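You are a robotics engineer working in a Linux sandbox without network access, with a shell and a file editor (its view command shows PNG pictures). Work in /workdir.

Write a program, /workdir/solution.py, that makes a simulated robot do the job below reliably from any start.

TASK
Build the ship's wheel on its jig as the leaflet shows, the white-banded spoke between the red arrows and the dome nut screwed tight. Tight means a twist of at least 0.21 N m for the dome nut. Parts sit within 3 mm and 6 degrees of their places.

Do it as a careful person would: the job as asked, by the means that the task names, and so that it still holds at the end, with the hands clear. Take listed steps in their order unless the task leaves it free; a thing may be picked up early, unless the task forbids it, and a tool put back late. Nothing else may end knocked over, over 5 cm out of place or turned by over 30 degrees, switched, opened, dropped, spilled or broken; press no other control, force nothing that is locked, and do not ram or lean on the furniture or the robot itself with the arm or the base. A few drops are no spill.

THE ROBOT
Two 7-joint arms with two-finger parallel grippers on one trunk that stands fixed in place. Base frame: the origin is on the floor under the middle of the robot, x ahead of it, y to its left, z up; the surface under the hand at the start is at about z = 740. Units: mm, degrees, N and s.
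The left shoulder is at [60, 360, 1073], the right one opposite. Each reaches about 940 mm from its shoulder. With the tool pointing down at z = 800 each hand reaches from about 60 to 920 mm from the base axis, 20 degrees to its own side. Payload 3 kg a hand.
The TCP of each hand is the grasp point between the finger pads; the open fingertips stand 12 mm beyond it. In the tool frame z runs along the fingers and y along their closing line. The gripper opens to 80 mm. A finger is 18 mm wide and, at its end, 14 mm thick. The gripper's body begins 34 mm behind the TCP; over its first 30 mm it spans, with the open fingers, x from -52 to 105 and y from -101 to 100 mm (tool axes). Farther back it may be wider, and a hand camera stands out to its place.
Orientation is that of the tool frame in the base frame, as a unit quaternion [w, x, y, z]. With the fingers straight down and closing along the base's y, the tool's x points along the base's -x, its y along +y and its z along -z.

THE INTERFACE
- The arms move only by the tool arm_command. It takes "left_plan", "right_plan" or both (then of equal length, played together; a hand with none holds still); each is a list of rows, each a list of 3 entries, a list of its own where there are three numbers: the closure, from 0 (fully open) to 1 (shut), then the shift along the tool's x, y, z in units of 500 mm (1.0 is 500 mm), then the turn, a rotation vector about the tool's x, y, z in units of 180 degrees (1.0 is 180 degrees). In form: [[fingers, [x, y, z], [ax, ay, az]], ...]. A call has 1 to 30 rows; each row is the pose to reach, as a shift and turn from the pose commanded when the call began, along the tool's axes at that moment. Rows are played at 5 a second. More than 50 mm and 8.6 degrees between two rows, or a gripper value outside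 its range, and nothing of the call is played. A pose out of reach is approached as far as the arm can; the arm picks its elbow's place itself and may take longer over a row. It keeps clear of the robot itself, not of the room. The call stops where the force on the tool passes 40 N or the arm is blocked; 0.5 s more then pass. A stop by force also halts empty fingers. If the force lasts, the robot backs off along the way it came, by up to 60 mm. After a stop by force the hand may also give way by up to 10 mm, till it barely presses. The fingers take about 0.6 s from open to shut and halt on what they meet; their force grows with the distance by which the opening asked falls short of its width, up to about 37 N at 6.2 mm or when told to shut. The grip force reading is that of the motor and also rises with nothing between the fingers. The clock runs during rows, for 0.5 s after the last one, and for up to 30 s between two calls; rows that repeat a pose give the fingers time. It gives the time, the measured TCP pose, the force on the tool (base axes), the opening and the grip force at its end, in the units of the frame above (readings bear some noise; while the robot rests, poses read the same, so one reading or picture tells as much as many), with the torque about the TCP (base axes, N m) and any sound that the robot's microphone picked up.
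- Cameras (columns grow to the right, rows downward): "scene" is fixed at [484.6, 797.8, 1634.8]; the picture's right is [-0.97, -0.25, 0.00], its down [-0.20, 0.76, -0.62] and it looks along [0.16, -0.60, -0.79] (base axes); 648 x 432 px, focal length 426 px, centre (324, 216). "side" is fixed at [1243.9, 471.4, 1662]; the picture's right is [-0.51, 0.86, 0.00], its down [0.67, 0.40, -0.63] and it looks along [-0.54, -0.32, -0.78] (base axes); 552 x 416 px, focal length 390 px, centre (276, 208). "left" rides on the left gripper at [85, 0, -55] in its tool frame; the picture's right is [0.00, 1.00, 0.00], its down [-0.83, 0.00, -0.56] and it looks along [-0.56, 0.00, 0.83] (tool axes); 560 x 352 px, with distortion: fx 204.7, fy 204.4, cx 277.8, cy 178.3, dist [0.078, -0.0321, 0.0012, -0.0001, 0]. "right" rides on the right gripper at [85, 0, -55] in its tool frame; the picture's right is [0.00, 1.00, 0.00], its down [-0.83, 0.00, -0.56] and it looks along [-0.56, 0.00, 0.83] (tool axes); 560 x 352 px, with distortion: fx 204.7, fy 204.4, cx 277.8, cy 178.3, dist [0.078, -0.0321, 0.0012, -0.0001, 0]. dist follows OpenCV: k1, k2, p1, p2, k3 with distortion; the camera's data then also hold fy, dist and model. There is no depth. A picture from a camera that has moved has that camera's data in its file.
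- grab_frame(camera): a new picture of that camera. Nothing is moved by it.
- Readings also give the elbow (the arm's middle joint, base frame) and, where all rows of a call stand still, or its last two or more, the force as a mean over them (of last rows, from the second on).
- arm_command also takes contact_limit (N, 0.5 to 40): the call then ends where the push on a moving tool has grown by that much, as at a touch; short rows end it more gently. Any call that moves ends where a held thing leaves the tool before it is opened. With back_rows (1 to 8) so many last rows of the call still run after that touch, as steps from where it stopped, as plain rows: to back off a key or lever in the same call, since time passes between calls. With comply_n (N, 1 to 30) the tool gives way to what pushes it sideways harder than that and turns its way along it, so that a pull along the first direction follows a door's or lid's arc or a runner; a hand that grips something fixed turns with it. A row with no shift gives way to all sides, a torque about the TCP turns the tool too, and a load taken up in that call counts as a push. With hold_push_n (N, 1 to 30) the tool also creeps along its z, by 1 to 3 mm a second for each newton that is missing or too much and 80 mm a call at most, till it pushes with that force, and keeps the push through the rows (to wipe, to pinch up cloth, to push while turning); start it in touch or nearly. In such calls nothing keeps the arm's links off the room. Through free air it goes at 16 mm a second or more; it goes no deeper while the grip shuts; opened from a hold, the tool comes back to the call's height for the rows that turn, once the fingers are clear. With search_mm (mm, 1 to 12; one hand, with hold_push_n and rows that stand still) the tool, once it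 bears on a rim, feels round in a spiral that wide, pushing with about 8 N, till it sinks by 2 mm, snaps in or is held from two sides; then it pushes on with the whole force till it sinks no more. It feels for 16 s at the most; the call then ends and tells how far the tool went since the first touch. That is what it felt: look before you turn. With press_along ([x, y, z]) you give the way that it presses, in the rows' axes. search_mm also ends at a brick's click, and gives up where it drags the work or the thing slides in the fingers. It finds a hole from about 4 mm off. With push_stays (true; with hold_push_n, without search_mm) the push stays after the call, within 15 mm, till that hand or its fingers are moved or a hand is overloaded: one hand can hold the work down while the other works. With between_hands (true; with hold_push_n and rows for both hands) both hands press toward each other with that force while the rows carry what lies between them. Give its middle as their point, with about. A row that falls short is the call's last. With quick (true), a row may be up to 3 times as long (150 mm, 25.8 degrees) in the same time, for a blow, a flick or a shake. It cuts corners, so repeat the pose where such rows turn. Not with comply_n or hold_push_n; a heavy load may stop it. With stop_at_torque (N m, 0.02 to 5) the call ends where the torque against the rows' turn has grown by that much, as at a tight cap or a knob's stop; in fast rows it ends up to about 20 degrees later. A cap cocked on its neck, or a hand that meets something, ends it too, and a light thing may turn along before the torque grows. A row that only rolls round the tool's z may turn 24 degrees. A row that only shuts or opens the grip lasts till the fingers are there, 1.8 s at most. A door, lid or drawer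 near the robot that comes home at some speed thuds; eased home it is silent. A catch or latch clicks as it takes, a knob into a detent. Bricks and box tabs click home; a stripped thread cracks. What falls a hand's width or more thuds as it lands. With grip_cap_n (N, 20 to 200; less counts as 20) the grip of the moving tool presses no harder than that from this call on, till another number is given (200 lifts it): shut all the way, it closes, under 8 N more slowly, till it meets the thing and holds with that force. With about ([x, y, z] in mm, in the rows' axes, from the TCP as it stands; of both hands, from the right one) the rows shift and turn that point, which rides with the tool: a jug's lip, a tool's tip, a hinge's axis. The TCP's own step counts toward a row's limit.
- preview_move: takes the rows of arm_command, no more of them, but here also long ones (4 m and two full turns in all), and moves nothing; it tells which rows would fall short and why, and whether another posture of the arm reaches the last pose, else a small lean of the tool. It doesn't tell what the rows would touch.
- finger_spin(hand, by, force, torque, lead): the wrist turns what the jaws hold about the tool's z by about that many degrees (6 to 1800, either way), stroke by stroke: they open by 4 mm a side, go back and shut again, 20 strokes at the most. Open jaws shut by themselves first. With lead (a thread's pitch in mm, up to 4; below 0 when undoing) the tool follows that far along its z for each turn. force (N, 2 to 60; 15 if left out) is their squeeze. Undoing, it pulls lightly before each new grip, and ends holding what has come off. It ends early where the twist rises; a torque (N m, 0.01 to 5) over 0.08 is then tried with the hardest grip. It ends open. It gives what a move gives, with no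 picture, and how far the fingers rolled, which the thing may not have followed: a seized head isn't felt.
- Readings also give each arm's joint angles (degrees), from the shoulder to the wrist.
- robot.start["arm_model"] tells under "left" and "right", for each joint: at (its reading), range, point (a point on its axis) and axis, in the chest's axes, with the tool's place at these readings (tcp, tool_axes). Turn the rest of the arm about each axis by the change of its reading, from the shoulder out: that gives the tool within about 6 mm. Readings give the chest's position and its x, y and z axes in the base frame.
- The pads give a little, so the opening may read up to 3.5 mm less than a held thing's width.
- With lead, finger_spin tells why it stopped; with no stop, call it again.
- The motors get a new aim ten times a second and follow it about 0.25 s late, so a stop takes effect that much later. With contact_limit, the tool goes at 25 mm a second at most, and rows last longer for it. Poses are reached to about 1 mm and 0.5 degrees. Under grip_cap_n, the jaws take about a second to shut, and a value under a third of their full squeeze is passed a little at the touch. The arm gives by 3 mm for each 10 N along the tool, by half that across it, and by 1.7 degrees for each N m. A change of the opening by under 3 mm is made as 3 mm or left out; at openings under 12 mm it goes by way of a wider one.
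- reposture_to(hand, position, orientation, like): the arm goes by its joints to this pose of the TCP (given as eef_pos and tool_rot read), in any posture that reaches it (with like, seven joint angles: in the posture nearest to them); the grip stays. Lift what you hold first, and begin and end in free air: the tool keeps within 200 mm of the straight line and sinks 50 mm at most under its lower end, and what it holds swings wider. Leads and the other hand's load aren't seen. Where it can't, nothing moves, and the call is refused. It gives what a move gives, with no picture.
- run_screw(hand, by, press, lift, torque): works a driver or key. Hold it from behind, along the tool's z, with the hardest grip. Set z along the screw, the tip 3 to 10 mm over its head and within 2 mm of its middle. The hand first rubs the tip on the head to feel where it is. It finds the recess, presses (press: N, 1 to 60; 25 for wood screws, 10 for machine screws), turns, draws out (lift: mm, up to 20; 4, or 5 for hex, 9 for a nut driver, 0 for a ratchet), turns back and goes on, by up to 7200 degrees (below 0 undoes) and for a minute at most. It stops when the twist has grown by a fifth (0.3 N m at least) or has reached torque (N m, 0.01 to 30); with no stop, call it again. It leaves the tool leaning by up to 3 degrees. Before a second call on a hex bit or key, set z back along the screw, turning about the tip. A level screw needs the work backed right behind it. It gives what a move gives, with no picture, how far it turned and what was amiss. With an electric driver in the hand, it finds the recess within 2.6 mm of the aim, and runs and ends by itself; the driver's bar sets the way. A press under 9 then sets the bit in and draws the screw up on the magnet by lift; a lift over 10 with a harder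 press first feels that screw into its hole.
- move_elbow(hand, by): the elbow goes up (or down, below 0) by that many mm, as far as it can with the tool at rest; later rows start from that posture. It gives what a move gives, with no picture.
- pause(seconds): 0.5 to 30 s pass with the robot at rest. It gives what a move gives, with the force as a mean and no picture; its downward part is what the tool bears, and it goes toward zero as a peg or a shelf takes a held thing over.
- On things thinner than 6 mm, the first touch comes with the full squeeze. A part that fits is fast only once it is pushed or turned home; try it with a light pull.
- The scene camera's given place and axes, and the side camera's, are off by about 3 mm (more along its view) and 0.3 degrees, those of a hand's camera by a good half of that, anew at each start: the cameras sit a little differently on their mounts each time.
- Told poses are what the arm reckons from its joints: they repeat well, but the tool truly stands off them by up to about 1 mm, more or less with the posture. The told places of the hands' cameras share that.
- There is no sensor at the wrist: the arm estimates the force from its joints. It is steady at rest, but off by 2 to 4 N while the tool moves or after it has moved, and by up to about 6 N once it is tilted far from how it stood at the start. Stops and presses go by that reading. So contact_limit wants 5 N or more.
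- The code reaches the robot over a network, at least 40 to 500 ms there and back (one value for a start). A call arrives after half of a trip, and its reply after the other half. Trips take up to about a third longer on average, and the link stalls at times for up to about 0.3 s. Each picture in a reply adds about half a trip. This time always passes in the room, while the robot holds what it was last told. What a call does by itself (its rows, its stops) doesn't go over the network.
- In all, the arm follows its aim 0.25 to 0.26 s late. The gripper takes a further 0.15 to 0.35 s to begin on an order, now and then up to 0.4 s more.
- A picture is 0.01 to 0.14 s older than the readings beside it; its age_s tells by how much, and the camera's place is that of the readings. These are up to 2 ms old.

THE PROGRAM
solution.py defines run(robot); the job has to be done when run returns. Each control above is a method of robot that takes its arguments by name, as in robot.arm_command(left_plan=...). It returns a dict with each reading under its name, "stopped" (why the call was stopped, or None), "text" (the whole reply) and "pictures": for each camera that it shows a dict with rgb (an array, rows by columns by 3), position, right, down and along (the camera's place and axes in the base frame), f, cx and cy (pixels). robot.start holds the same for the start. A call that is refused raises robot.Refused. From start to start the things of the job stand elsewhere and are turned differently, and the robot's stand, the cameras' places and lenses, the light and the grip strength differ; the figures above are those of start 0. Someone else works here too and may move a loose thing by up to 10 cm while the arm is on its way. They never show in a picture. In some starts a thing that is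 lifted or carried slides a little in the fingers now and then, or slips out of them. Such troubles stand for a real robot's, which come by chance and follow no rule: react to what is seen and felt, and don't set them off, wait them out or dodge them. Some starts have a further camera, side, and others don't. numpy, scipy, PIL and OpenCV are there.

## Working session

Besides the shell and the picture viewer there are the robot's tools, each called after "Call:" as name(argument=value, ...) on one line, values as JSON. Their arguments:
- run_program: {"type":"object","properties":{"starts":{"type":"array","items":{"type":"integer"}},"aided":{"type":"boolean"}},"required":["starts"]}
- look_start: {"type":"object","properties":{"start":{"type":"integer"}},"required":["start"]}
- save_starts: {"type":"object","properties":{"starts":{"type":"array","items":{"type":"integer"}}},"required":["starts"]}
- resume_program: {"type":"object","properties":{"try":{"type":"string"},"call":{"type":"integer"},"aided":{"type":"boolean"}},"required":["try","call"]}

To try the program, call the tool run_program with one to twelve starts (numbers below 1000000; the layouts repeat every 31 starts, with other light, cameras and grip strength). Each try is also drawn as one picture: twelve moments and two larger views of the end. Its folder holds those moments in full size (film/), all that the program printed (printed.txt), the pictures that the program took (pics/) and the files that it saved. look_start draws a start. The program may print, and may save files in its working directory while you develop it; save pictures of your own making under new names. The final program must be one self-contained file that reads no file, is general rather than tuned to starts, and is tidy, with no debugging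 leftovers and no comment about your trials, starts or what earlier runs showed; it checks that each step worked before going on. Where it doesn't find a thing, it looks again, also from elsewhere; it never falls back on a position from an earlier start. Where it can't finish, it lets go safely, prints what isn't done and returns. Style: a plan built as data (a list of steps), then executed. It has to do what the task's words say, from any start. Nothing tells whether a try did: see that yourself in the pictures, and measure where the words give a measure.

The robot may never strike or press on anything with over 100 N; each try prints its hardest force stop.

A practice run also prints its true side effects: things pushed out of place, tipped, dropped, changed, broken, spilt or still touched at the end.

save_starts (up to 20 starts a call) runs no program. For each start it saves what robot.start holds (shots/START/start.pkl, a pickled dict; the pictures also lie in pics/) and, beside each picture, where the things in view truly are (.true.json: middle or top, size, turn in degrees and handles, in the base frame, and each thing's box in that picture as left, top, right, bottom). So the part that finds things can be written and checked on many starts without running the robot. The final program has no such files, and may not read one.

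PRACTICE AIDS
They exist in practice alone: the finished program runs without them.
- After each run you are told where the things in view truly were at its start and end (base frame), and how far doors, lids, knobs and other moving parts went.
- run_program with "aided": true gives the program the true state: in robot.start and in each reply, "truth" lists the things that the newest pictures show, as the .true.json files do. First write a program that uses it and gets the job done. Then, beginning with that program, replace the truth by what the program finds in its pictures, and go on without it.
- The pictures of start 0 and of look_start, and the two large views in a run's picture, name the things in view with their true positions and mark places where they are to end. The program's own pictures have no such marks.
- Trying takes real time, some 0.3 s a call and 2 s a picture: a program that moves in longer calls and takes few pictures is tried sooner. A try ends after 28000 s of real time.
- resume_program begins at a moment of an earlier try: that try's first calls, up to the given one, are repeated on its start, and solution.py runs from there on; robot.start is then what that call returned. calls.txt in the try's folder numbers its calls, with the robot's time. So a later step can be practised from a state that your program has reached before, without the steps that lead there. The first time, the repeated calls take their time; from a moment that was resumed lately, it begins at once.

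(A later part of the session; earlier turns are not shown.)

```bash
cd /workdir; sed -n '1180,1620p' solution.py
```

```text
@lru_cache(maxsize=None)
def moving_grips(kind):
    """Grips from all sides, for only moving a part."""
    return [Grip(hold.pose @ frame(pitch=pitch) @ frame((0, 0, depth - 12), turn), hold.width,
                 hold.cost + max(hold.depths) - depth)
            for hold in kind.holds for pitch, turn, depth in product(hold.pitches, (0, 180), hold.depths)]


def clearance(points, things):
    return min([thing.shape.distance(carry(inverse(thing.pose), points)) for thing in things] + [20.0])


def lean_of(tool):
    return 180 - tilt_of(tool)


def lifted(tool, by):
    """The tool's pose, moved up as straight as may be with something between its fingers."""
    closing = tool[:3, 1]
    return shifted(tool, by * unit((0, 0, 1) - closing[2] * closing))


def effort(arm, tool, lift=45.0):
    """How awkward it is to come down to the tool's pose; infinite where the arm cannot."""
    from_other_hand = np.linalg.norm(tool[:2, 3] - arm.home[:2, 3] * (1, -1))
    elbow, wrist, roll = arm.posture(tool)[[3, 5, 6]]
    if from_other_hand < 250 or abs(roll + 45) > 176 or arm.strain(tool) or arm.strain(shifted(tool, (0, 0, lift))):
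        return math.inf
    overhang = arm.overhang(tool)
    if overhang > 10:
        return math.inf
    failures = sum(apart(tool, pose) < 30 and np.trace(tool[:3, :3].T @ pose[:3, :3]) > 2.85 for pose in arm.failures)
    return (0.6 * max(64 - elbow, elbow - 156, 0) + 0.3 * max(16 - wrist, 0) + 0.2 * max(340 - from_other_hand, 0)
            + 0.01 * abs(roll + 45) + 0.6 * max(abs(roll + 45) - 150, 0) + 0.5 * max(overhang + 15, 0) + 30 * failures)


def crowding(pose, grip, things):
    """How near the open gripper comes to the things when a part is at the pose; infinite where
    it would land on one."""
    points = carry(pose @ grip.pose, open_gripper(grip.width))
    gap = points[:, 2].min() - TABLE_HEIGHT + 1
    gap = min(gap, clearance(points, things)) if gap > 1 else -1
    return 6 * max(3 - gap, 0) if gap > -0.5 else math.inf


def alike(kind, pose):
    """The poses in which a part sits just as it does in this one."""
    return [pose @ turn for turn in turns(0, int(kind.period) or 30)]


def direct_way(arms, part, seat, things):
    """The easiest way to take a part straight to its seat."""
    kind, best, goals = part.kind, Way(math.inf), alike(part.kind, seat)
    for grip, arm in product(seating_grips(kind), arms):
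        if grip.cost >= best.cost or tilt_of(part.pose) > 25:
            break
        tool = part.pose @ grip.pose
        cost = grip.cost + effort(arm, tool)
        if cost >= best.cost:
            continue
        roll = arm.posture(tool)[6]
        costs = [effort(arm, goal @ grip.pose, kind.stages[0][0] + 10)
                 + 0.02 * abs(arm.posture(goal @ grip.pose)[6] - roll) for goal in goals]
        cost, goal = cost + min(costs), goals[int(np.argmin(costs))]
        if cost < best.cost:
            cost += crowding(part.pose, grip, things) + crowding(goal, grip, things)
        if cost < best.cost:
            best = Way(cost, arm, grip, goal, final=True)
    return best


def laid_down(part, grip):
    """How a part is let go over the table's origin with this grip: low, and level enough to fall
    flat, or else on its side or tilted as it is. Returns the cost and that pose."""
    corners = np.concatenate(corners_of(part.shape, np.eye(4)))
    choices = [(math.inf, None)]
    for tilt in (*range(0, 37, 6), TOPPLING if part.kind is SEGMENT else 36, 84, 180):
        pose = levelled(shifted(part.pose, -part.pose[:3, 3]), 1 - min(tilt / (tilt_of(part.pose) + 1e-6), 1))
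        bottom = carry(pose, corners)[:, 2].min()
        fall = max(bottom + 1.5 - carry(pose @ grip.pose, open_gripper(grip.width))[:, 2].min(), 0)
        if fall < 7 and lean_of(pose @ grip.pose) < 55:
            choices.append((0.02 * tilt ** 2 + 2 * fall + 0.2 * lean_of(pose @ grip.pose),
                            shifted(pose, (0, 0, TABLE_HEIGHT + fall - bottom))))
    return min(choices, key=lambda choice: choice[0])


def ways_to_take(arm, part, things):
    """The best few ways for an arm to take a part and lay it flat; the place is still open."""
    tools = [(grip, part.pose @ grip.pose) for grip in moving_grips(part.kind)]
    ways = [Way(grip.cost + 0.3 * lean_of(tool) + effort(arm, tool), arm, grip)
            for grip, tool in tools if lean_of(tool) < 55]
    best = []
    for way in sorted(ways, key=lambda way: way.cost):
        if way.cost == math.inf or len(best) == 3 and way.cost > best[-1].cost:
            break
        way.cost += crowding(part.pose, way.grip, [part, *things])
        if way.cost < math.inf:
            cost, way.goal = laid_down(part, way.grip)
            way.cost += cost
        if way.cost < math.inf:
            best = sorted(best + [way], key=lambda other: other.cost)[:3]
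    return best


def way_aside(take, part, scene, placer=None, seat=None):
    """The easiest way on from a take to a free place on the table, if need be one from which the
    arm `placer` can take the part to its seat."""
    things = scene.things(part)
    best, tried, relief = Way(math.inf), 0, Relief(things, 16)
    spots = np.array([spot for spot in product(range(200, 1000, 20), range(-700, 700, 20))
                      if scene.depth_in_area(spot) > 15], float)
    spans = np.array([np.linalg.norm(spots - arm.shoulder[:2], axis=1) for arm in (take.arm, placer or take.arm)])
    ways = np.linalg.norm(spots - part.pose[:2, 3], axis=1)
    detours = 0.05 * np.maximum(np.abs(spans - 560) - 150, 0).sum(0) + 0.005 * ways
    on_side = tilt_of(take.goal) > 45   # then it needs room to be turned flat, its top away from the shoulder
    if on_side:
        cramped = Relief(things, 90).under(spots) > TABLE_HEIGHT
        detours += 0.1 * np.abs(spans[0] - 560) + 15 * (ways < 100) + 15 * cramped
    for index, turn in product(np.argsort(detours), turns(0, 30)):
        if take.cost + detours[index] > best.cost or tried > (30 if best.arm else 150):
            break
        pose = shifted(turn @ take.goal, (*spots[index], 0))
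        points = carry(pose, core_points(part.shape))
        if relief.under(points).max() > TABLE_HEIGHT or scene.from_middle(points).min() < WHEEL_RADIUS + 15:
            continue
        cost = take.cost + detours[index] + effort(take.arm, pose @ take.grip.pose) + 0.02 * abs(wrap(yaw_of(turn)))
        cost += 0.1 * on_side * abs(wrap(heading(pose[:2, 2]) - take.arm.bearing(pose[:3, 3])))
        if cost < best.cost:
            tried += 1
            cost += crowding(pose, take.grip, things)
        if cost < best.cost and placer:
            flat = frame((*pose[:2, 3], TABLE_HEIGHT + part.kind.rest), yaw_of(levelled(pose)))
            cost += direct_way([placer], Part(part.kind, flat), seat, things).cost
        if cost < best.cost:
            best = Way(cost, take.arm, take.grip, pose)
    return best


def carrying_path(arm, goal, scene):
    """Tool poses that take the held part over the goal: low, and as little over other things as may be."""
    start, to_tool = arm.pose @ arm.held, inverse(arm.held)
    first, last = arm.pose, goal @ to_tool
    wrist = arm.read("joint angles")[6]
    wrist += wrap(arm.posture(first)[6] - wrist)
    swing = arm.bearing(goal[:3, 3]) - arm.bearing(start[:3, 3])
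    roll = arm.side * (arm.posture(last)[6] - wrist)
    roll += wrap(yaw_of(last) - yaw_of(first) - swing - roll)
    tip = to_twist(inverse(start) @ frame(yaw=-roll - swing) @ goal) * (0, 0, 0, 1, 1, 1)
    way = (goal - start)[:3, 3] * (1, 1, 0)
    part_points = carry(arm.held, arm.part.shape.points[::5])
    points, of_part = np.r_[part_points, open_gripper(arm.part.kind.width)[::2]], slice(len(part_points))
    relief, best = Relief(scene.things(), 6), (math.inf, None)
    for bow in (0, 45, -45, 90, -90, 140, -140):
        length = math.hypot(np.linalg.norm(way), 2.2 * bow)
        count = math.ceil(max(length / 24, abs(roll + swing) / 6, np.linalg.norm(tip) / 4, 1))
        tools, heights, cost = [], [], 0.0
        for share in np.linspace(0, 1, count + 1):
            place = start[:3, 3] + share * way + bow * math.sin(math.pi * share) * np.cross(unit(way), (0, 0, 1))
            yaw = share * roll + arm.bearing(place) - arm.bearing(start[:3, 3])
            pose = frame(place, yaw) @ shifted(start, -start[:3, 3]) @ from_twist(share * tip)
            tools.append(arm.within_reach(shifted(pose @ to_tool, (0, 0, TRAVEL_HEIGHT - 70 - place[2]))))
            places = carry(tools[-1], points)
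            places[of_part, 2] = places[of_part, 2].min()   # its lowest point has to clear all that is under it
            floors = relief.under(places)
            heights.append(tools[-1][2, 3] + (np.maximum(floors + 12, TABLE_HEIGHT + 31) - places[:, 2]).max())
            cost += 1 + 5 * (floors[of_part] > TABLE_HEIGHT + JIG_THICKNESS + 1).mean()
            cost += 0.3 * max(25 - scene.depth_in_area(place), 0) + 2 * max(arm.overhang(tools[-1]), 0)
        heights = maximum_filter1d(heights, 3)
        heights = np.minimum(np.maximum.accumulate(heights), np.maximum.accumulate(heights[::-1])[::-1])
        cost += (heights - TABLE_HEIGHT - 45).sum() / 15
        if cost < best[0]:
            best = cost, [arm.within_reach(shifted(tool, (0, 0, height - tool[2, 3])))
                          for tool, height in zip(tools, heights)]
    path = best[1]
    up = arm.within_reach(shifted(first, (0, 0, max(path[0][2, 3] - first[2, 3], 0))))
    return [up] + path[1:]


# ---------------------------------------------------------------------------------------------
# The plan

@dataclass(frozen=True, eq=False)
class Step:
    action: str          # "seat", "start", "tighten" or "check"
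    kind: Kind = None
    angle: float = 0.0   # of its seat, anticlockwise from the red arrows

    def __str__(self):
        place = f" at {self.angle:g} degrees" if self.kind and self.kind.stuff == "wood" else ""
        return f"{self.action} the {self.kind.name if self.kind else 'wheel'}{place}"

    def bars(self, other):
        """Whether this step's part has to come off again before that of the other can go in."""
        beside = self.kind is SEGMENT and abs(wrap(self.angle - other.angle)) < 30
        return other.kind in SPOKES and (beside or self.kind in (CAP, NUT))


PLAN = [
    Step("seat", HUB),
    Step("seat", KING, 0),
    *(Step("seat", SPOKE, angle) for angle in (90, 180, 270)),
    *(Step("seat", SPOKE, angle) for angle in (45, 135, 225, 315)),
    *(Step("seat", SEGMENT, angle) for angle in (22.5, 112.5, 202.5, 292.5)),
    *(Step("seat", SEGMENT, angle) for angle in (67.5, 157.5, 247.5, 337.5)),
    Step("check"),
    Step("seat", CAP),
    Step("start", NUT),
    Step("tighten", NUT),
    Step("check"),
]


# ---------------------------------------------------------------------------------------------
# What is known of the table

SURVEY_HEIGHT = TABLE_HEIGHT + 220
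SEAT_HEIGHTS = {HUB: 0.0, CAP: 16.5, NUT: 40.0}
THREAD_LEFT = 5.5   # by which the nut may stand over its seat once it is started

# Views over the table, as (x, y, turn) from the middle of the jig
SURVEY = {"left": [(-60, 400, -100), (-130, 310, 0), (70, 310, 0)],
          "right": [(70, -260, 0), (-130, -220, 0), (-80, -430, 100), (60, -450, 0)]}

# Where a lost part is looked for, from where it was last
SEARCH = [(0, 0), (30, -30), (0, 170), (0, -170), (-150, 85), (-150, -85), (150, 85), (150, -85)]


def nearest_alike(kind, seat, pose):
    """The seat, turned as near to the pose as makes no difference to the part."""
    turn = yaw_of(pose) - yaw_of(seat)
    return seat @ frame(yaw=turn - (wrap(turn, kind.period) if kind.period else 0))


def settled(kind, pose):
    """A measured pose, exactly flat if the part lies so."""
    pose, points = top_up(kind, pose), core_points(kind.shape)
    for floor in (TABLE_HEIGHT, TABLE_HEIGHT + JIG_THICKNESS):
        flat = frame((*pose[:2, 3], floor + kind.rest), yaw_of(pose))
        if np.linalg.norm(carry(flat, points) - carry(pose, points), axis=1).max() < 2.5:
            return flat
    return pose


class Scene:
    def __init__(self, robot):
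        self.robot = robot
        self.arms = [Arm(robot, "left"), Arm(robot, "right")]
        self.jig = self.leaflet = None
        self.area = None    # an outline that is known to lie on the table
        self.loose = []     # parts that lie about, where their poses tell
        self.lost = []      # parts that are no longer where their poses tell
        self.seated = {}    # parts by the step that placed them
        self.surveys = 0

    def things(self, but=None):
        return [thing for thing in (self.jig, self.leaflet, *self.seated.values(), *self.loose)
                if thing and thing is not but]

    def depth_in_area(self, place):
        return cv2.pointPolygonTest(self.area, (float(place[0]), float(place[1])), True)

    def from_middle(self, points):
        return np.linalg.norm(points[..., :2] - self.jig.pose[:2, 3], axis=-1)

    def lose(self, part):
        self.loose = [other for other in self.loose if other is not part]
        self.seated = {step: other for step, other in self.seated.items() if other is not part}
        self.lost.append(part)

    # Looking

    def use(self, arm):
        """Only one arm is over the table at a time."""
        for other in self.arms:
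            if other is not arm and np.linalg.norm((other.pose - other.home)[:3, 3]) > 20:
                other.travel(other.home)

    def view_from(self, arm, place, yaw):
        self.use(arm)
        arm.travel(arm.in_free_air(frame(place, yaw) @ DOWN))
        return arm.look()

    def views_round(self, place):
        """Views of a place from three sides, by the nearer arm."""
        arm = min(self.arms, key=lambda arm: np.linalg.norm(place - arm.shoulder[:2]))
        return [self.align(self.view_from(arm, (*place, TRAVEL_HEIGHT), arm.bearing(place) + arm.side * roll))
                for roll in (75, -45, -165)]

    def align(self, view, others=()):
        """Correct the camera's place by the jig, if the view shows that well."""
        view.told.sigma[:] = (0.7, 0.7, 0.7, 0.1, 0.1, 0.1)
        share = fit([view], [self.jig], [*self.things(self.jig), *others], (2, *FINE))[0]
        view.told.sigma[:] = 0
        view.told.twist *= share > 0.4
        return view

    def sight(self, arm, others=()):
        """A picture at the jig, by which the arm's reckoning is corrected."""
        view = self.align(arm.look(), others)
        arm.error = view.told.pose @ inverse(view.told.prior)
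        return view

    def locate_jig(self):
        fixed = [View(self.robot.grab_frame(camera="scene")["pictures"]["scene"])]
        for arm, place in zip(self.arms * 2, ((450, 100), (450, -100), (450, 300), (450, -300))):
            view = self.view_from(arm, (*place, TABLE_HEIGHT + 280), 0)
            jig = find_jig([view], (200, -600), (1050, 700)) or find_jig([view] + fixed, (200, -600), (1050, 700))
            if jig:
                self.jig = Body(frame((*jig.pose[:2, 3], TABLE_HEIGHT + JIG_THICKNESS), yaw_of(jig.pose)), shape=JIG)
                return view
        raise Trouble("the jig was not found")

    def calibrate(self, arm):
        """Four views round the jig tell how the hand's camera sits on its mount."""
        views = [self.view_from(arm, (*self.jig.pose[:2, 3], TRAVEL_HEIGHT), arm.side * yaw)
                 for yaw in (45, -45, -135, -205)]
        arm.mount.sigma[:] = (2, 2, 2, 0.3, 0.3, 0.3)
        jig = Body(self.jig.pose, (3, 3, 0, 0, 0, 1), JIG)
        share = fit(views, [jig])[0]
        arm.mount.sigma[:] = 0
        if share < 0.5:
            raise Trouble("the jig could not be measured")
        self.jig = Body(jig.pose, shape=JIG)
        return views

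    def overview(self, arm):
        """Views of the arm's side of the table, from somewhat other places each time."""
        x, y = self.jig.pose[:2, 3] + ((0, 0), (-50, 50), (-20, -40))[self.surveys % 3]
        return [self.view_from(arm, (x + dx, y + dy, SURVEY_HEIGHT), yaw) for dx, dy, yaw in SURVEY[arm.name]]

    def survey(self):
        """Find the jig and all that lies round it."""
        first, views = self.locate_jig(), []
        for arm in self.arms:
            own = self.calibrate(arm) + self.overview(arm)
            arm.table = table_tint(own)
            for view in own:
                view.table = arm.table
            views += own
        for arm in self.arms:   # a wall may stand just past the table's end
            arm.room = max(arm.room, *(arm.side * table_ends(views, self.jig.pose[:2, 3]) + 15))
        self.take_stock([first] + views)

    def survey_again(self):
        """Look over the whole table anew; what is not on it is then looked for on the jig."""
        self.take_stock([view for arm in self.arms for view in self.overview(arm)]
                        + self.views_round(self.jig.pose[:2, 3]))
        self.lost += [Part(kind, self.jig.pose) for kind in self.missing().elements()]

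    def missing(self):
        return (Counter(step.kind for step in PLAN if step.action in ("seat", "start"))
                - Counter(part.kind for part in (*self.seated.values(), *self.loose)))

    def take_stock(self, views):
        """Replace what is known of the loose parts by what the views show."""
        self.surveys += 1
        self.leaflet = self.leaflet or find_leaflet(views, self.jig)
        for arm in self.arms:
            arm.leaflet = self.leaflet
        middle, self.loose = self.jig.pose[:2, 3], []
        standing = Relief(self.things(), 1)
        for part in find_parts(views, middle + (-290, -660), middle + (340, 620)):
            if part.kind in self.missing() and standing.under(part.pose[:3, 3]) == TABLE_HEIGHT:
                self.loose.append(part)
        places = [thing.pose[:2, 3] for thing in self.things()] + ([] if self.area is None else list(self.area[:, 0]))
        self.area = cv2.convexHull(np.float32(places))

    def find_lost(self):
        """Look for each lost part, first where it was last and then round about."""
        while self.lost:
            part = self.lost[0]
            likely = [part.pose]
            if part.kind in SEAT_HEIGHTS:
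                likely += [self.jig.pose @ frame((0, 0, SEAT_HEIGHTS[part.kind] + up)) @ twin
                           for up in (0, 5, 10) for twin in part.kind.twins]
            for offset in SEARCH:
                place = part.pose[:2, 3] + offset
                if any(offset) and self.depth_in_area(place) < -90:
                    continue
                views = self.views_round(place)
                pose, score = find_fallen(views, part.kind, place, self.things(), likely)
                if score > 0.55:
                    part.pose = settled(part.kind, square_up(views, part.kind, pose))
                    self.loose.append(part)
                    self.recheck(views)
                    break
            self.lost.remove(part)

    def recheck(self, views):
        """Measure the known parts that the views show well, in case they were moved."""
        steps = {part: step for step, part in self.seated.items()}
        for part in self.loose + list(steps):
            others, core = self.things(part), carry(part.pose, core_points(part.shape))
            near = [view for view in views
                    if apart(view.pose, part.pose) < 230 and view.shows(core, others).mean() > 0.5]
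            if len(near) < 2:
                continue
            pose, score = measure(near, part.kind, part.pose, (3, 3, 3, 4, 4, 4), others)
            pose = square_up(near, part.kind, pose)
            if score < 0.3 or part in steps and score > 0.55 and not self.in_place(steps[part], pose):
                self.lose(part)
            elif score > 0.55 and part not in steps:
                part.pose = settled(part.kind, pose)

    def refresh(self, view, part, others=()):
        """Measure a seated part again."""
        play = (0.15, 0.15, 0, 0, 0, 0.7) if part.kind is HUB else (0.5, 0.5, 0, 0, 0, 0.4)
        pose, score = measure([view], part.kind, part.pose, play, [*self.things(part), *others], FINE)
        if score > 0.6:
            part.pose = pose

    # Seats

    def neighbours(self, step):
        """The seated parts that decide where this one has to go."""
        if step.kind is SEGMENT:
            return [part for turn in (-22.5, 22.5) for other, part in self.seated.items()
                    if other.kind in SPOKES and abs(wrap(other.angle - step.angle - turn)) < 1]
        return [part for other, part in self.seated.items() if other.kind is HUB and step.kind in SPOKES]

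    def nominal_seat(self, step):
        if step.kind in SEAT_HEIGHTS:
            return self.jig.pose @ frame((0, 0, SEAT_HEIGHTS[step.kind]))
        return self.jig.pose @ on_rim(step.angle) @ frame((0, 0, step.kind.rest))

    def seat(self, step):
        """The seat as the parts round it really lie."""
        seat, near = self.nominal_seat(step), self.neighbours(step)
        if step.kind in SPOKES and near:
            hub = near[0].pose
            slot = hub @ frame(yaw=45 * round((yaw_of(seat) - yaw_of(hub)) / 45))
            inner, outer = carry(slot, (31, 0, 0))[:2], carry(seat, (21, 0, 0))[:2]
            return frame((*(outer - 21.3 * unit(outer - inner)), seat[2, 3]), heading(outer - inner))
        if len(near) == 2:
            first, second = (part.pose[:2, 3] for part in near)
            chord = frame((*(first + second) / 2, seat[2, 3]), heading(second - first) - 90)
            return chord @ frame((RIM_RADIUS * (1 - math.cos(math.radians(22.5))), 0, 0))
        return seat

    def misfit(self, step, pose):
```

```bash
cd /workdir; sed -n '1620,2014p' solution.py
```

```text
    def misfit(self, step, pose):
        return to_twist(inverse(nearest_alike(step.kind, self.nominal_seat(step), pose)) @ pose)

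    def in_place(self, step, pose):
        misfit = self.misfit(step, pose)
        if step.action == "start":
            misfit[2] = max(misfit[2] - THREAD_LEFT, 0)
        return np.linalg.norm(misfit[:3]) < 3 and np.linalg.norm(misfit[3:]) < 5.5


# ---------------------------------------------------------------------------------------------
# Carrying out the plan

ATTEMPTS = 20
LOOK_HEIGHT = 65.0
TOUCH = 6.0
TWIST = 0.3
SHOVE_HEIGHT = 34.0

# Ways in which a part may have slid in the fingers, in the tool's axes
SLIDES = [frame((0, 0, 7)), frame((7, 0, 0)), frame((-7, 0, 0)), frame(pitch=9), frame(pitch=-9)]


class Job(Scene):
    def __init__(self, robot):
        super().__init__(robot)
        self.passed = set()   # steps done that place no part
        self.hemmed = set()   # loose parts for which room was made, so that they can be moved
        self.shoves = 0       # by which a nut in the wheel was pushed away from the rim

    def undone(self):
        return [step for step in PLAN if step not in self.seated and step not in self.passed]

    def build(self):
        attempts = Counter()
        while self.undone():
            step = self.undone()[0]
            attempts[step] += 1
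            if attempts[step] > ATTEMPTS:
                return
            try:
                self.free_hands()
                if self.area is None:
                    self.survey()
                self.find_lost()
                self.accept_found()
                if step is self.undone()[0]:
                    self.attempt(step)
            except (Trouble, self.robot.Refused) as trouble:
                print(f"{step}: {trouble}")

    def finish(self):
        for _ in range(4):
            try:
                self.free_hands()
                self.use(None)
                return
            except (Trouble, self.robot.Refused) as trouble:
                print(f"clearing the hands: {trouble}")

    def attempt(self, step):
        {"seat": self.fit_part, "start": self.fit_part, "tighten": self.tighten, "check": self.check}[step.action](step)

    def check(self, step):
        self.recheck(self.views_round(self.jig.pose[:2, 3]))
        if not self.lost:
            self.passed.add(step)

    def fit_part(self, step):
        """Take a part to its seat, or do what has to come first: clear the seat, or lay the part better."""
        part = self.choose(step)
        if later := self.barring(step):
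            return self.take_off(later)
        hindrance = self.in_the_way(step, part)
        way = self.take(hindrance) if hindrance else self.take(part, self.seat(step))
        if not way.arm:
            self.make_room(hindrance or part)
        if not way.final:
            return
        arm = way.arm
        self.insert(step, way)
        if step.action == "start":
            arm.spin(720, TWIST)
        self.let_go(arm)
        self.confirm(step, part, arm)
        self.accept(step, part)

    def tighten(self, step):
        """Run the nut down till it stands the twist twice in a row, and see that it is down."""
        nut = next(part for part in self.seated.values() if part.kind is NUT)
        way = direct_way(self.arms, nut, nut.pose, self.things(nut))
        if way.cost == math.inf:
            self.lose(nut)
            raise Trouble("there is no way to the dome nut")
        self.inspect(nut, way)
        self.reach(nut, way)
        firm = any(way.arm.spin(1800, TWIST) and way.arm.spin(90, TWIST) for _ in range(3))
        nut.pose = nearest_alike(NUT, self.seat(step), way.arm.pose @ inverse(way.grip.pose))
        self.confirm(step, nut, way.arm)
        if not firm:
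            raise Trouble("the dome nut does not get tight")
        self.passed.add(step)

    # Choosing

    def choose(self, step):
        """The loose part that suits this step best, with an eye on the steps to come."""
        parts = [part for part in self.loose if part.kind is step.kind]
        if not parts:
            self.survey_again()
            raise Trouble(f"no {step.kind.name} was in sight")
        strays = [part for part in parts if part.pose[2, 3] > TABLE_HEIGHT + part.kind.rest + 3
                  or apart(part.pose, self.jig.pose) < JIG_RADIUS + 20]
        parts = strays or parts
        steps = [other for other in self.undone() if other.kind is step.kind][:len(parts)]
        costs = [[direct_way(self.arms, part, self.seat(other), self.things(part) if other is step else []).cost
                  for part in parts] for other in steps]
        return parts[linear_sum_assignment(np.minimum(costs, 80))[1][0]]

    def barring(self, step):
        """A step whose part has to come off before that of this one can go in or out, if there is one."""
        return next((later for later in reversed(PLAN) if later in self.seated and later.bars(step)), None)

    def in_the_way(self, step, part):
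        """Another loose part that is hemmed in, or lies on the jig or where this one has to go, if there is one."""
        room = Relief([self.jig, Part(step.kind, self.seat(step))], 4)
        for other in self.loose:
            lies_there = room.under(carry(other.pose, core_points(other.shape))).max() > TABLE_HEIGHT
            if other is not part and (lies_there or other in self.hemmed):
                return other
        return None

    def hemming(self, part):
        """A neighbour to be moved, if there is one: best one without which the part can be taken, else a loose one."""
        points, things = carry(part.pose, part.shape.points[::5]), self.things(part)
        near = [other for other in self.loose + [other for other in self.seated.values() if other.kind.stuff == "wood"]
                if other is not part and clearance(points, [other]) < 20]
        freeing = [other for other in near if any(
            ways_to_take(arm, part, [thing for thing in things if thing is not other]) for arm in self.arms)]
        return next((other for other in freeing + [other for other in near if other in self.loose]
                     if self.way_for(other, None, self.arms).arm), None)

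    def way_for(self, part, seat, arms):
        """Straight to the seat if that can be done, else by way of a better place on the table.
        With no seat, just to a free place."""
        things, way, placers = self.things(part), Way(math.inf), [None]
        if seat is not None:
            way = direct_way(arms, part, seat, things)
            placers = [arm for arm in self.arms if way.cost > 70 and any(
                effort(arm, goal @ grip.pose) < math.inf
                for goal, grip in product(alike(part.kind, seat), seating_grips(part.kind)))]
        ways = [way_aside(take, part, self, placer, seat)
                for placer in placers for arm in arms for take in ways_to_take(arm, part, things)]
        way = min([way] + ways, key=lambda other: other.cost + 40 * (not other.final))
        return way

    # Taking and laying down

    def take(self, part, seat=None):
        """Pick the part up; unless it can then go straight to the seat, lay it down at a better place."""
        way = self.way_for(part, seat, self.arms)
        if way.arm:
            self.inspect(part, way)
            way = self.way_for(part, seat, [way.arm])
        if way.arm:
            self.pick(part, way)
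            if not way.final:
                self.lay_down(way.arm, way.goal)
        return way

    def make_room(self, part):
        """One move toward freeing a part at which the fingers have no room."""
        steps = {other: step for step, other in self.seated.items()}
        if part.kind is NUT and apart(part.pose, self.jig.pose) < RIM_RADIUS:
            self.dig_out(part)
        elif (neighbour := self.hemming(part)) is None:
            self.lose(part)
            raise Trouble(f"there is no way to take the {part.kind.name}")
        elif neighbour in steps:
            self.hemmed.add(part)
            self.take_off(self.barring(steps[neighbour]) or steps[neighbour])
        else:
            self.take(neighbour)

    def take_off(self, step):
        if step.kind is NUT:
            raise Trouble("the dome nut is already on")
        self.loose.append(self.seated.pop(step))
        self.take(self.loose[-1])

    def dig_out(self, nut):
        """One move toward freeing a nut that lies between two spokes, where the fingers have no room:
        push it away from the rim, take the segment out, push it out through the gap."""
        middle = nut.pose @ frame(nut.shape.middle)
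        step = min((step for step in PLAN if step.kind is SEGMENT), key=lambda step: apart(self.seat(step), middle))
        outward, segment = self.jig.pose @ frame(yaw=step.angle), self.seated.get(step)
        if segment is None:
            self.shove(nut, carry(outward, (RIM_RADIUS + 8, 0, 0)))
        elif self.shoves < 4 and crowding(segment.pose, seating_grips(SEGMENT)[0], [nut]) > 6:
            self.shoves += 1
            self.shove(nut, carry(outward, (62, 0, 0)))
        else:
            self.shoves = 0
            self.take_off(step)

    def shove(self, part, target):
        """Push a part that lies on the jig to the target, with the fingertips just over the wheel."""
        middle = carry(part.pose, part.shape.middle)[:2]
        ahead, height = unit(target[:2] - middle), self.jig.pose[2, 3] + SHOVE_HEIGHT
        strokes = [(arm, [frame((*place, height), heading(ahead) + turn) @ DOWN
                          for place in (middle - 28 * ahead, target[:2] - 20 * ahead)])
                   for arm in self.arms for turn in (0, 180)]
        arm, (first, last) = min(strokes, key=lambda stroke: sum(effort(stroke[0], tool) for tool in stroke[1]))
        self.lose(part)
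        self.use(arm)
        arm.travel(arm.within_reach(lifted(first, LOOK_HEIGHT)))
        self.sight(arm, [part])
        arm.open_to(8)
        arm.go(lifted(first, 30))
        if not arm.follow([first], stride=3, contact_limit=TOUCH):
            arm.follow([last], stride=3, contact_limit=TOUCH)
        part.pose = shifted(part.pose, (arm.pose - first)[:3, 3] * (1, 1, 0))
        self.back_off(arm)

    def inspect(self, part, way):
        """Measure the part from just above."""
        arm = way.arm
        self.use(arm)
        arm.travel(arm.within_reach(lifted(part.pose @ way.grip.pose, LOOK_HEIGHT)))
        view = arm.look()
        pose, score = measure([view], part.kind, part.pose, (3, 3, 0.7, 0, 0, 4), self.things(part))
        if score < 0.5:
            self.lose(part)
            raise Trouble(f"the {part.kind.name} is no longer where it was")
        part.pose = square_up([view], part.kind, pose)

    def reach(self, part, way):
        """Bring the open fingers down round the part."""
        arm, tool = way.arm, part.pose @ way.grip.pose
        above = arm.within_reach(lifted(tool, LOOK_HEIGHT))
        if np.linalg.norm(to_twist(inverse(arm.pose) @ tool)[3:]) > 25:
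            arm.travel(above)
        arm.open_to(way.grip.width + SPARE_OPENING)
        arm.go(above, lifted(tool, 32))
        stopped = arm.follow([tool], stride=5, contact_limit=10)
        if stopped:
            self.miss(part, way)

    def pick(self, part, way):
        arm = way.arm
        self.reach(part, way)
        if abs(arm.open_to(0) - way.grip.width) > 4.5:
            self.miss(part, way)
        self.loose.remove(part)
        self.hemmed.discard(part)
        arm.hold(part, way.grip)
        if part.kind is SEGMENT and apart(part.pose, self.jig.pose) < JIG_RADIUS:
            self.ease_out(arm)

    def ease_out(self, arm):
        """Lift a segment slowly and in small circles, so that the spokes which it touches stay behind."""
        arm.go(*[shifted(arm.pose, (0.7 * math.cos(rise), 0.7 * math.sin(rise), rise)) for rise in range(1, 25)])

    def miss(self, part, way):
        for arm in self.arms:
            arm.failures += [part.pose @ way.grip.pose @ turn for turn in turns(0, 180)]
        self.lose(part)
        raise Trouble(f"the fingers did not get hold of the {part.kind.name}")

    def bring(self, arm, goal):
        path = carrying_path(arm, goal, self)
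        arm.go(*path)

    def lower(self, arm, pose, stride=1.3):
        """Lower the held part to the pose. Returns how far above it the part was stopped."""
        arm.follow([pose @ inverse(arm.held)], stride=stride, contact_limit=TOUCH)
        return (arm.pose @ arm.held - pose)[2, 3]

    def let_go(self, arm):
        """Count the held part as lying where it is now."""
        part, arm.part = arm.part, None
        part.pose = arm.pose @ arm.held
        self.loose.append(part)
        return part

    def back_off(self, arm):
        """Open the fingers just enough, take them up, and then open them wide."""
        if arm.closure == 1 and arm.read("finger_gap") > 6:
            arm.open_to(arm.read("finger_gap") + SPARE_OPENING)
        arm.go(arm.within_reach(lifted(arm.pose, 30)), arm.within_reach(lifted(arm.pose, LOOK_HEIGHT)))
        arm.open_to(FULL_OPENING)

    def lay_down(self, arm, goal):
        self.bring(arm, goal)
        self.lower(arm, shifted(goal, (0, 0, -0.5)), stride=3)
        part = self.let_go(arm)
        self.lose(part)
        if part.kind is SEGMENT and 45 < tilt_of(goal) < TOPPLING + 5:
            arm.open_to(arm.read("finger_gap") + SPARE_OPENING)
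            arm.follow([shifted(arm.pose, -35 * unit(goal[:3, 2] * (1, 1, 0)))], stride=4, contact_limit=TOUCH)
        self.back_off(arm)

    def free_hands(self):
        """After an attempt that went wrong: lay down what is still held, let go of what is stuck, and get clear."""
        for arm in self.arms:
            if arm.part and (arm.slipped or arm.jams > 1 or arm.open_to(0) < arm.least_gap):
                self.lose(self.let_go(arm))
            if arm.part:
                part, grip = arm.part, Grip(inverse(arm.held), arm.read("finger_gap"))
                part.pose = arm.pose @ arm.held
                laid = laid_down(part, grip)[1]
                way = Way(math.inf) if laid is None else way_aside(Way(0, arm, grip, laid), part, self)
                self.lay_down(arm, way.goal if way.arm else shifted(part.pose, (0, 0, TABLE_HEIGHT - part.pose[2, 3])))
            if arm.closure > 0:
                self.back_off(arm)

    # Seating

    def measure_held(self, arm, near):
        """Measure how the part sits in the fingers, and the seated parts just before the camera."""
        part, kind = arm.part, arm.part.kind
        part.pose = arm.pose @ arm.held
        view = self.sight(arm, [part])
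        tries = []
        for slide in [np.eye(4)] + SLIDES:
            tries.append(measure([view], kind, arm.pose @ slide @ arm.held, (2, 2, 2, 3, 3, 3), self.things()))
            if tries[0][1] > 0.78:
                break
        part.pose, score = best_of(tries)
        if score < 0.5:
            raise Trouble(f"the {kind.name} cannot be made out in the fingers")
        arm.held = inverse(arm.pose) @ part.pose
        for other in near:
            if apart(other.pose, view.pose) < 70:
                self.refresh(view, other, [part])

    def enter(self, step, arm, high, low):
        """Line the held part up over its seat at the height `high` and lower it to `low`."""
        for x, y, turn in step.kind.nudges:
            self.measure_held(arm, self.neighbours(step))
            goal = nearest_alike(step.kind, self.seat(step), arm.part.pose) @ frame((x, y, 0), turn)
            arm.go(*(shifted(goal, (0, 0, up)) @ inverse(arm.held) for up in ((arm.part.pose - goal)[2, 3], high)))
            short = self.lower(arm, shifted(goal, (0, 0, low)))
            if short > 2.5 and step.kind.stuff == "brass":
                arm.feel()
                short = (arm.pose @ arm.held - goal)[2, 3] - low
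            if short < 2.5:
                return
            arm.go(shifted(arm.pose, (0, 0, (goal - arm.pose @ arm.held)[2, 3] + high + 2)))
        raise Trouble(f"the {step.kind.name} does not go in")

    def insert(self, step, way):
        self.bring(way.arm, way.goal)
        for high, low in step.kind.stages:
            self.enter(step, way.arm, high, low)

    def confirm(self, step, part, arm):
        """Back off and look at the part from above; it has to be seen in its place."""
        self.back_off(arm)
        near = self.neighbours(step)
        middle = np.mean([thing.pose[:2, 3] for thing in (part, *near)], axis=0)
        arm.go(arm.within_reach(shifted(arm.pose, (*middle - part.pose[:2, 3], 0))))
        view = self.sight(arm)
        pose, score = measure([view], part.kind, part.pose, (1.5, 1.5, 2, 2, 2, 2), self.things(part))
        part.pose = square_up([view], part.kind, pose)
        if score < 0.5 or not self.in_place(step, part.pose):
            self.lose(part)
            raise Trouble(f"the {part.kind.name} is not seen in its place")
        part.pose = self.levelled_in(step, part.pose)
        for other in [part] + near if part.kind.period else []:
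            self.refresh(view, other)

    def levelled_in(self, step, pose):
        """A measured pose, made level and as high as its seat; the nut's height is as measured."""
        return frame((*pose[:2, 3], (pose if step.kind is NUT else self.nominal_seat(step))[2, 3]), yaw_of(pose))

    def accept(self, step, part):
        part.pose = self.levelled_in(step, part.pose)
        self.loose.remove(part)
        self.seated[step] = part
        self.passed -= set(PLAN[PLAN.index(step):])

    def accept_found(self):
        """A part that was found lying in its place needs no more work."""
        for step, part in product(self.undone(), list(self.loose)):
            if step.action != "tighten" and part.kind is step.kind and self.in_place(step, part.pose):
                self.accept(step, part)


def run(robot):
    job = Job(robot)
    job.build()
    job.finish()
    for step in job.undone():
        print(f"not done: {step}")
```

```bash
cd /workdir; cat > /tmp/m2.py <<'E'
import sys
from PIL import Image, ImageDraw
d=sys.argv[1]; names=sys.argv[3:]
cols=3; W,H=560,352
rows=(len(names)+cols-1)//cols
M=Image.new('RGB',(W*cols,H*rows))
for i,n in enumerate(names):
    im=Image.open(f'{d}/pics/{n}.png').convert('RGB')
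    ImageDraw.Draw(im).text((4,4),n,fill=(255,255,0))
    M.paste(im,(W*(i%cols),H*(i//cols)))
M.save(sys.argv[2])
E
python3 /tmp/m2.py runs/059_start695 v/s695.png 408_right 412_right 437_right 445_right 458_right 472_right 500_right 508_right 530_left 590_left 592_left 594_left; cat runs/059_start695/pics/408_right.json | head -30
```

```text
{"position": [516.9, -23.9, 854.9], "right": [-0.3947, -0.9188, -0.0053], "down": [-0.7591, 0.3228, 0.5653], "along": [-0.5176, 0.2272, -0.8249], "f": 204.7, "cx": 277.8, "cy": 178.3, "fy": 204.4, "dist": [0.078, -0.0321, 0.0012, -0.0001, 0], "model": "radial", "age_s": 0.034}
```

View /workdir/v/s695.png

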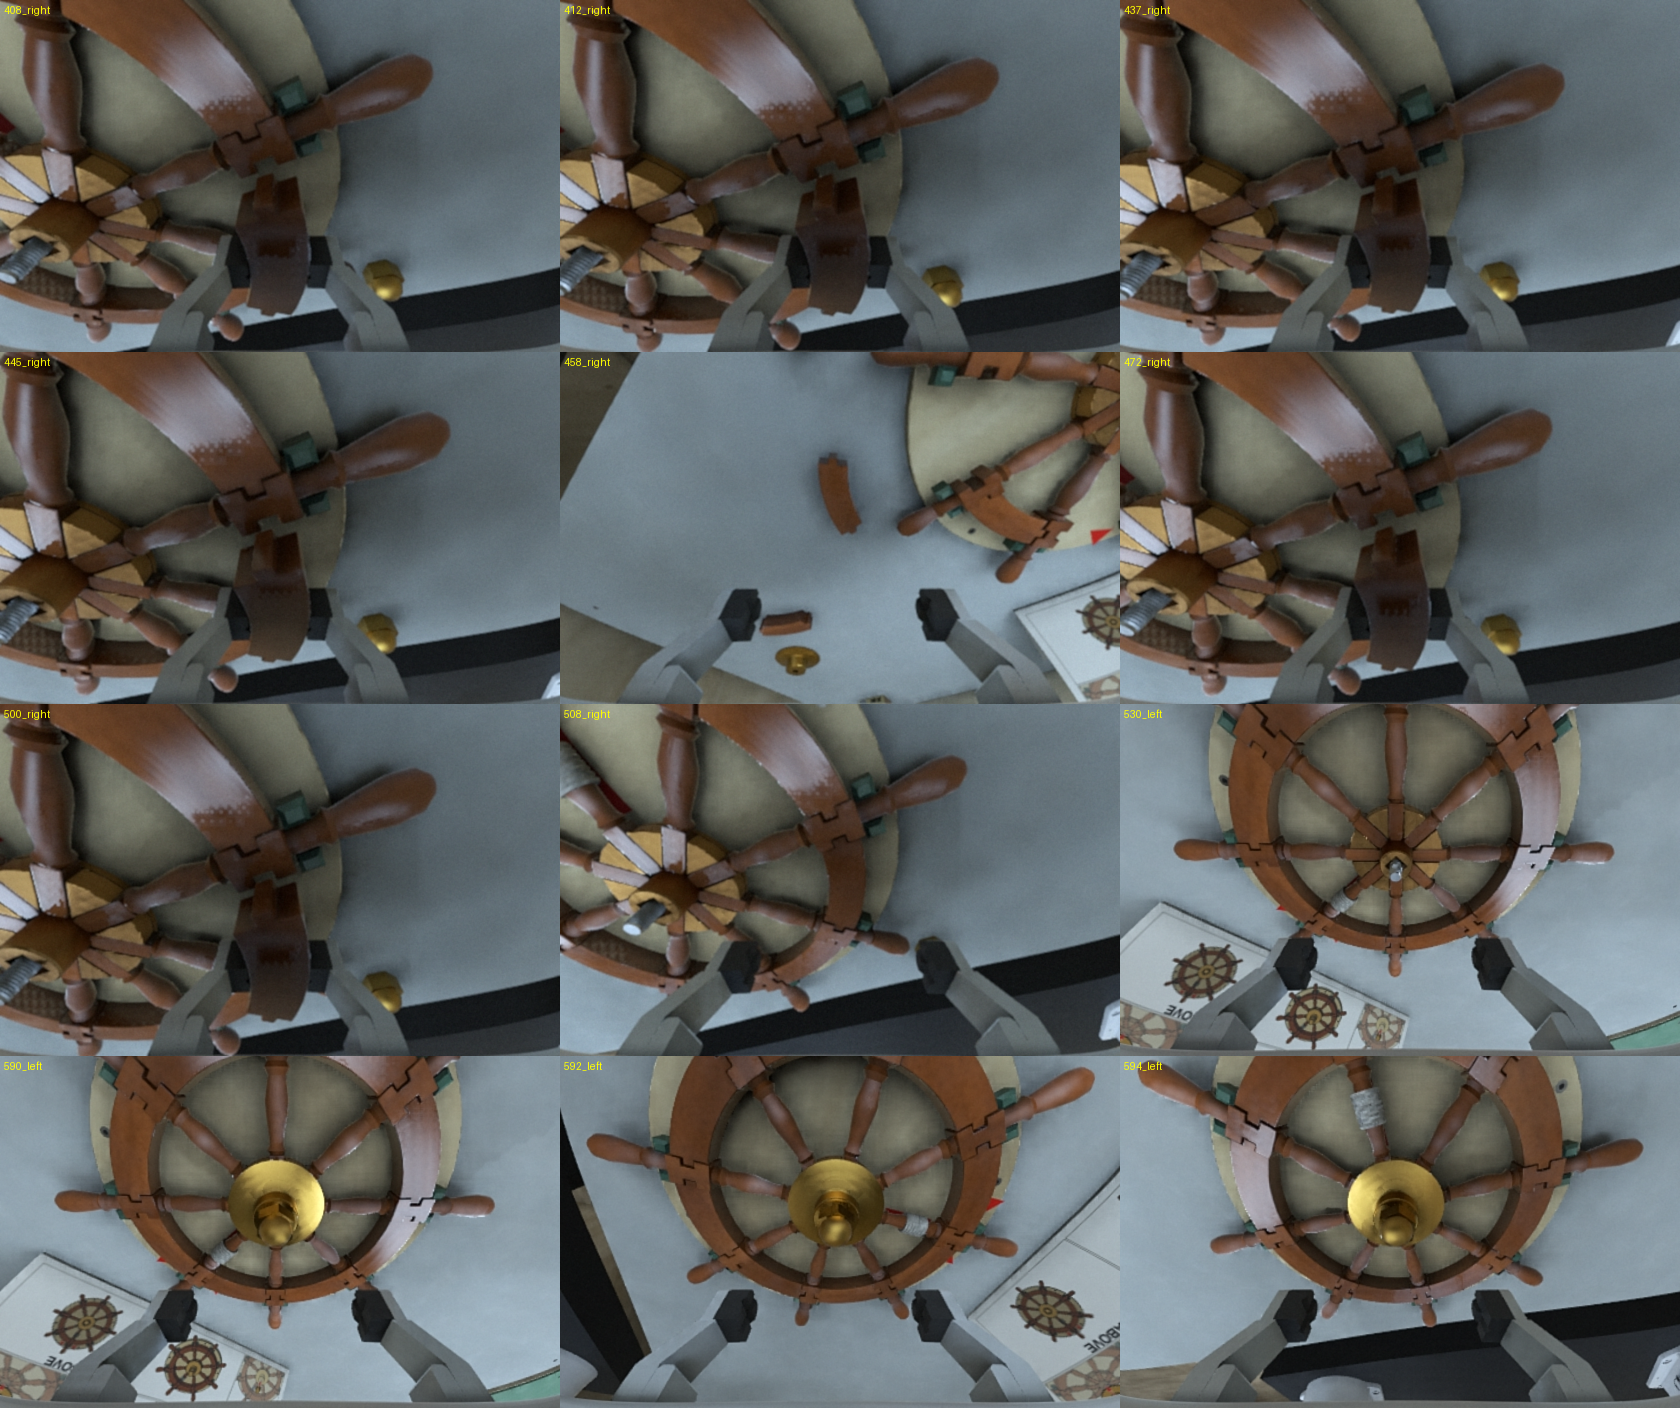

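```bash
cd /workdir; cat build.py; echo ------; cat devtail.py | head -80; echo ------; cat final.py; diff -r src src_058 && echo same; grep -n "log(" src/*.py | head -50
```

```text
"""python3 build.py [extra.py]: concatenates src/*.py (+ a development tail) into solution.py"""
import glob,sys
parts=[open(f).read().rstrip('\n') for f in sorted(glob.glob('/workdir/src/*.py'))]
parts+=[open(f).read().rstrip('\n') for f in sys.argv[1:]]
open('/workdir/solution.py','w').write('\n\n\n'.join(parts)+'\n')
------
import pickle, time
np.set_printoptions(precision=2,suppress=True,linewidth=200)
LOG=open('log.txt','w')
KEPT=[]
def log(*a,level=1):
    print(*a,file=LOG,flush=True)
def keep(arm,view):
    KEPT.append(dict(name=arm.name,tcp=arm.pose,gap=arm.read('finger_gap'),mount=arm.mount.pose,table=arm.table,t=arm.state['t']))
    log('   look',len(KEPT)-1,arm.name,'t',arm.state['t'],level=2)
    pickle.dump(KEPT,open('kept.pkl','wb'))
class Watch:
    """Dev only: logs unusual reply lines and the outermost elbow."""
    def __init__(s,robot): s.r=robot;s.start=robot.start;s.Refused=robot.Refused;s.n=0;s.out=0
    def __getattr__(s,name):
        f=getattr(s.r,name)
        def call(**k):
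            d=f(**k);s.n+=1
            for l in d.get('text','').split('\n'):
                if re.search('leant|struck|hit|bump|scrap|thud|crack',l): log('NOTE',s.n,name,l[:150],np.round(d.get('right_eef_pos',0)),np.round(d.get('right_elbow',0)),np.round(d.get('left_eef_pos',0)))
            if 'right_elbow' in d and d['right_elbow'][1]<s.out-5:
                s.out=d['right_elbow'][1];log('   elbow',s.n,name,np.round(d['right_elbow']),np.round(d['right_eef_pos']),level=2)
            return d
        return call
import re
_Scene_init=Scene.__init__
Scene.__init__=lambda self,robot:_Scene_init(self,Watch(robot))
------
"""Builds the final solution.py (no logging) and lints it."""
import glob,re,ast,sys,collections
parts=[open(f).read().rstrip('\n') for f in sorted(glob.glob('/workdir/src/*.py'))]
s='\n\n\n'.join(parts)+'\n'
s=''.join(l for l in s.splitlines(True) if not re.match(r' *(log|keep)\(',l))
out=sys.argv[1] if len(sys.argv)>1 else '/workdir/solution.py'
open(out,'w').write(s)
t=ast.parse(s)
loads=collections.Counter([n.id for n in ast.walk(t) if isinstance(n,ast.Name) and isinstance(n.ctx,ast.Load)]+[n.attr for n in ast.walk(t) if isinstance(n,ast.Attribute) and isinstance(n.ctx,ast.Load)])
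for n in ast.walk(t):
    if isinstance(n,(ast.FunctionDef,ast.ClassDef)) and not loads[n.name] and not n.name.startswith('__'): print('unused def',n.name)
    if isinstance(n,ast.Attribute) and isinstance(n.ctx,ast.Store) and not loads[n.attr]: print('unused attr',n.attr,n.lineno)
    if isinstance(n,ast.FunctionDef):
        L={m.id for m in ast.walk(n) if isinstance(m,ast.Name) and isinstance(m.ctx,ast.Load)}
        for m in ast.walk(n):
            if isinstance(m,ast.Name) and isinstance(m.ctx,ast.Store) and m.id not in L and m.id!='_': print('unused local',n.name,m.id)
        for a in n.args.args:
            if a.arg not in L and a.arg!='self': print('unused arg',n.name,a.arg)
for n in t.body:
    if isinstance(n,ast.Assign):
        for m in ast.walk(n):
            if isinstance(m,ast.Name) and isinstance(m.ctx,ast.Store) and not loads[m.id]: print('unused const',m.id)
    if isinstance(n,(ast.Import,ast.ImportFrom)):
        for a in n.names:
            if not loads[a.asname or a.name]: print('unused import',a.name)
for i,l in enumerate(s.splitlines(),1):
    if len(l)>120: print('long',i,len(l),l.strip()[:70])
print(len(s.splitlines()),'lines')
same
src/d_view.py:39:        logs = np.log(self.smooth + 4)
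src/e_find.py:202:    log("   detail", kind.name, np.round(shares, 2), "TURNED" if shares[1] > shares[0] else "")
src/e_find.py:305:    log("leaflet", to_twist(inverse(foot) @ poses[0]), values[0])
src/e_find.py:333:        log("   lie", pitch, to_twist(poses[0]), values[0])
src/e_find.py:338:    log("   rough", [(to_twist(pose).round().tolist(), round(score, 2)) for pose, score in rough])
src/f_arm.py:116:        log("   cmd", self.name, len(rows), options, self.state["stopped"], level=2)
src/f_arm.py:146:            log("   lag", lag)
src/f_arm.py:174:        log("   swing", self.name, to_twist(inverse(above) @ self.pose), self.posture(above).round(), np.round(self.read("joint angles")), self.state["stopped"], level=2)
src/f_arm.py:195:        log("  feel", [l for l in self.state["text"].split("\n") if l.startswith(("the ", "stopped"))])
src/f_arm.py:201:        log(" spin", [l for l in self.state["text"].split("\n") if not l.startswith(("left_", "right_", "chest"))], self.pose[:3, 3], self.read("finger_gap"))
src/h_scene.py:117:        log("  sight", round(share, 2), view.told.twist)
src/h_scene.py:144:        log("calibrated", arm.name, to_twist(jig.pose), arm.mount.twist, share)
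src/h_scene.py:166:            log("room", arm.name, arm.room)
src/h_scene.py:192:        log("stock", [(p.kind.name[:3], *p.pose[:2, 3].round().astype(int).tolist()) for p in self.loose], "missing", {k.name: n for k, n in self.missing().items()})
src/h_scene.py:208:                log(" search", part.kind.name, place, None if pose is None else to_twist(settled(part.kind, pose)), round(score, 2))
src/h_scene.py:227:            log("   recheck", part.kind.name, steps[part].angle if part in steps else "loose", self.misfit(steps[part], pose) if part in steps else to_twist(inverse(part.pose) @ pose), round(score, 2))
src/h_scene.py:229:                log("MOVED", part.kind.name)
src/h_scene.py:238:        log("   refresh", part.kind.name, to_twist(inverse(part.pose) @ pose)[[0, 1, 5]], round(score, 2))
src/i_job.py:31:            log("STEP", step)
src/i_job.py:41:                log("TROUBLE", trouble)
src/i_job.py:51:                log("TROUBLE", trouble)
src/i_job.py:133:        log(" hemming", [(o.kind.name, o.pose[:2, 3].round(), o in freeing) for o in near])
src/i_job.py:149:        log(" way", None) if way.arm is None else log(" way", way.arm.name, round(way.cost), "final" if way.final else ("relay", way.goal[:2, 3].round(), round(tilt_of(way.goal)), to_twist(way.grip.pose).round(), way.grip.width), part.pose[:2, 3], "lean", round(lean_of(part.pose @ way.grip.pose)), way.arm.posture(part.pose @ way.grip.pose).round()[[3, 5, 6]], way.arm.posture(way.goal @ way.grip.pose).round()[[3, 5, 6]])
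src/i_job.py:217:        log(" shove", part.pose[:3, 3], target, bool(arm.state["stopped"]), to_twist(inverse(last) @ arm.pose), arm.read("force"))
src/i_job.py:228:        log(" inspect", to_twist(inverse(part.pose) @ pose), round(score, 2))
src/i_job.py:243:        log(" down", stopped, to_twist(inverse(tool) @ arm.pose), arm.read("force"), arm.read("finger_gap"))
src/i_job.py:252:        log(" gap", arm.read("finger_gap"), arm.read("grip_force"))
src/i_job.py:271:        log(" path", len(path), [round(pose[2, 3]) for pose in path[::3]])
src/i_job.py:273:        log(" brought", np.round(arm.read("joint angles")), arm.read("finger_gap"))
src/i_job.py:278:        log("  lower", "STOP" if arm.state["stopped"] else "", to_twist(inverse(pose) @ arm.pose @ arm.held), arm.read("force"))
src/i_job.py:309:                log("DROPPED", arm.part.kind.name, to_twist(arm.pose @ arm.held), "jig", to_twist(inverse(self.jig.pose) @ arm.pose @ arm.held)[:3])
src/i_job.py:333:        log("  held", to_twist(inverse(arm.pose @ arm.held) @ part.pose), round(score, 2), [round(t[1], 2) for t in tries[:-1]], "slid" if np.linalg.norm(to_twist(inverse(arm.pose @ arm.held) @ part.pose)) > 3.5 else "")
src/i_job.py:351:                log("  FELT", round(short, 1))
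src/i_job.py:354:            log("  BLOCKED")
src/i_job.py:372:        log(" confirm", self.misfit(step, part.pose), round(score, 2))
src/i_job.py:379:        log(" nominal", self.misfit(step, part.pose)[[0, 1, 5]])
src/i_job.py:404:    log("END", [str(step) for step in job.undone()])
```

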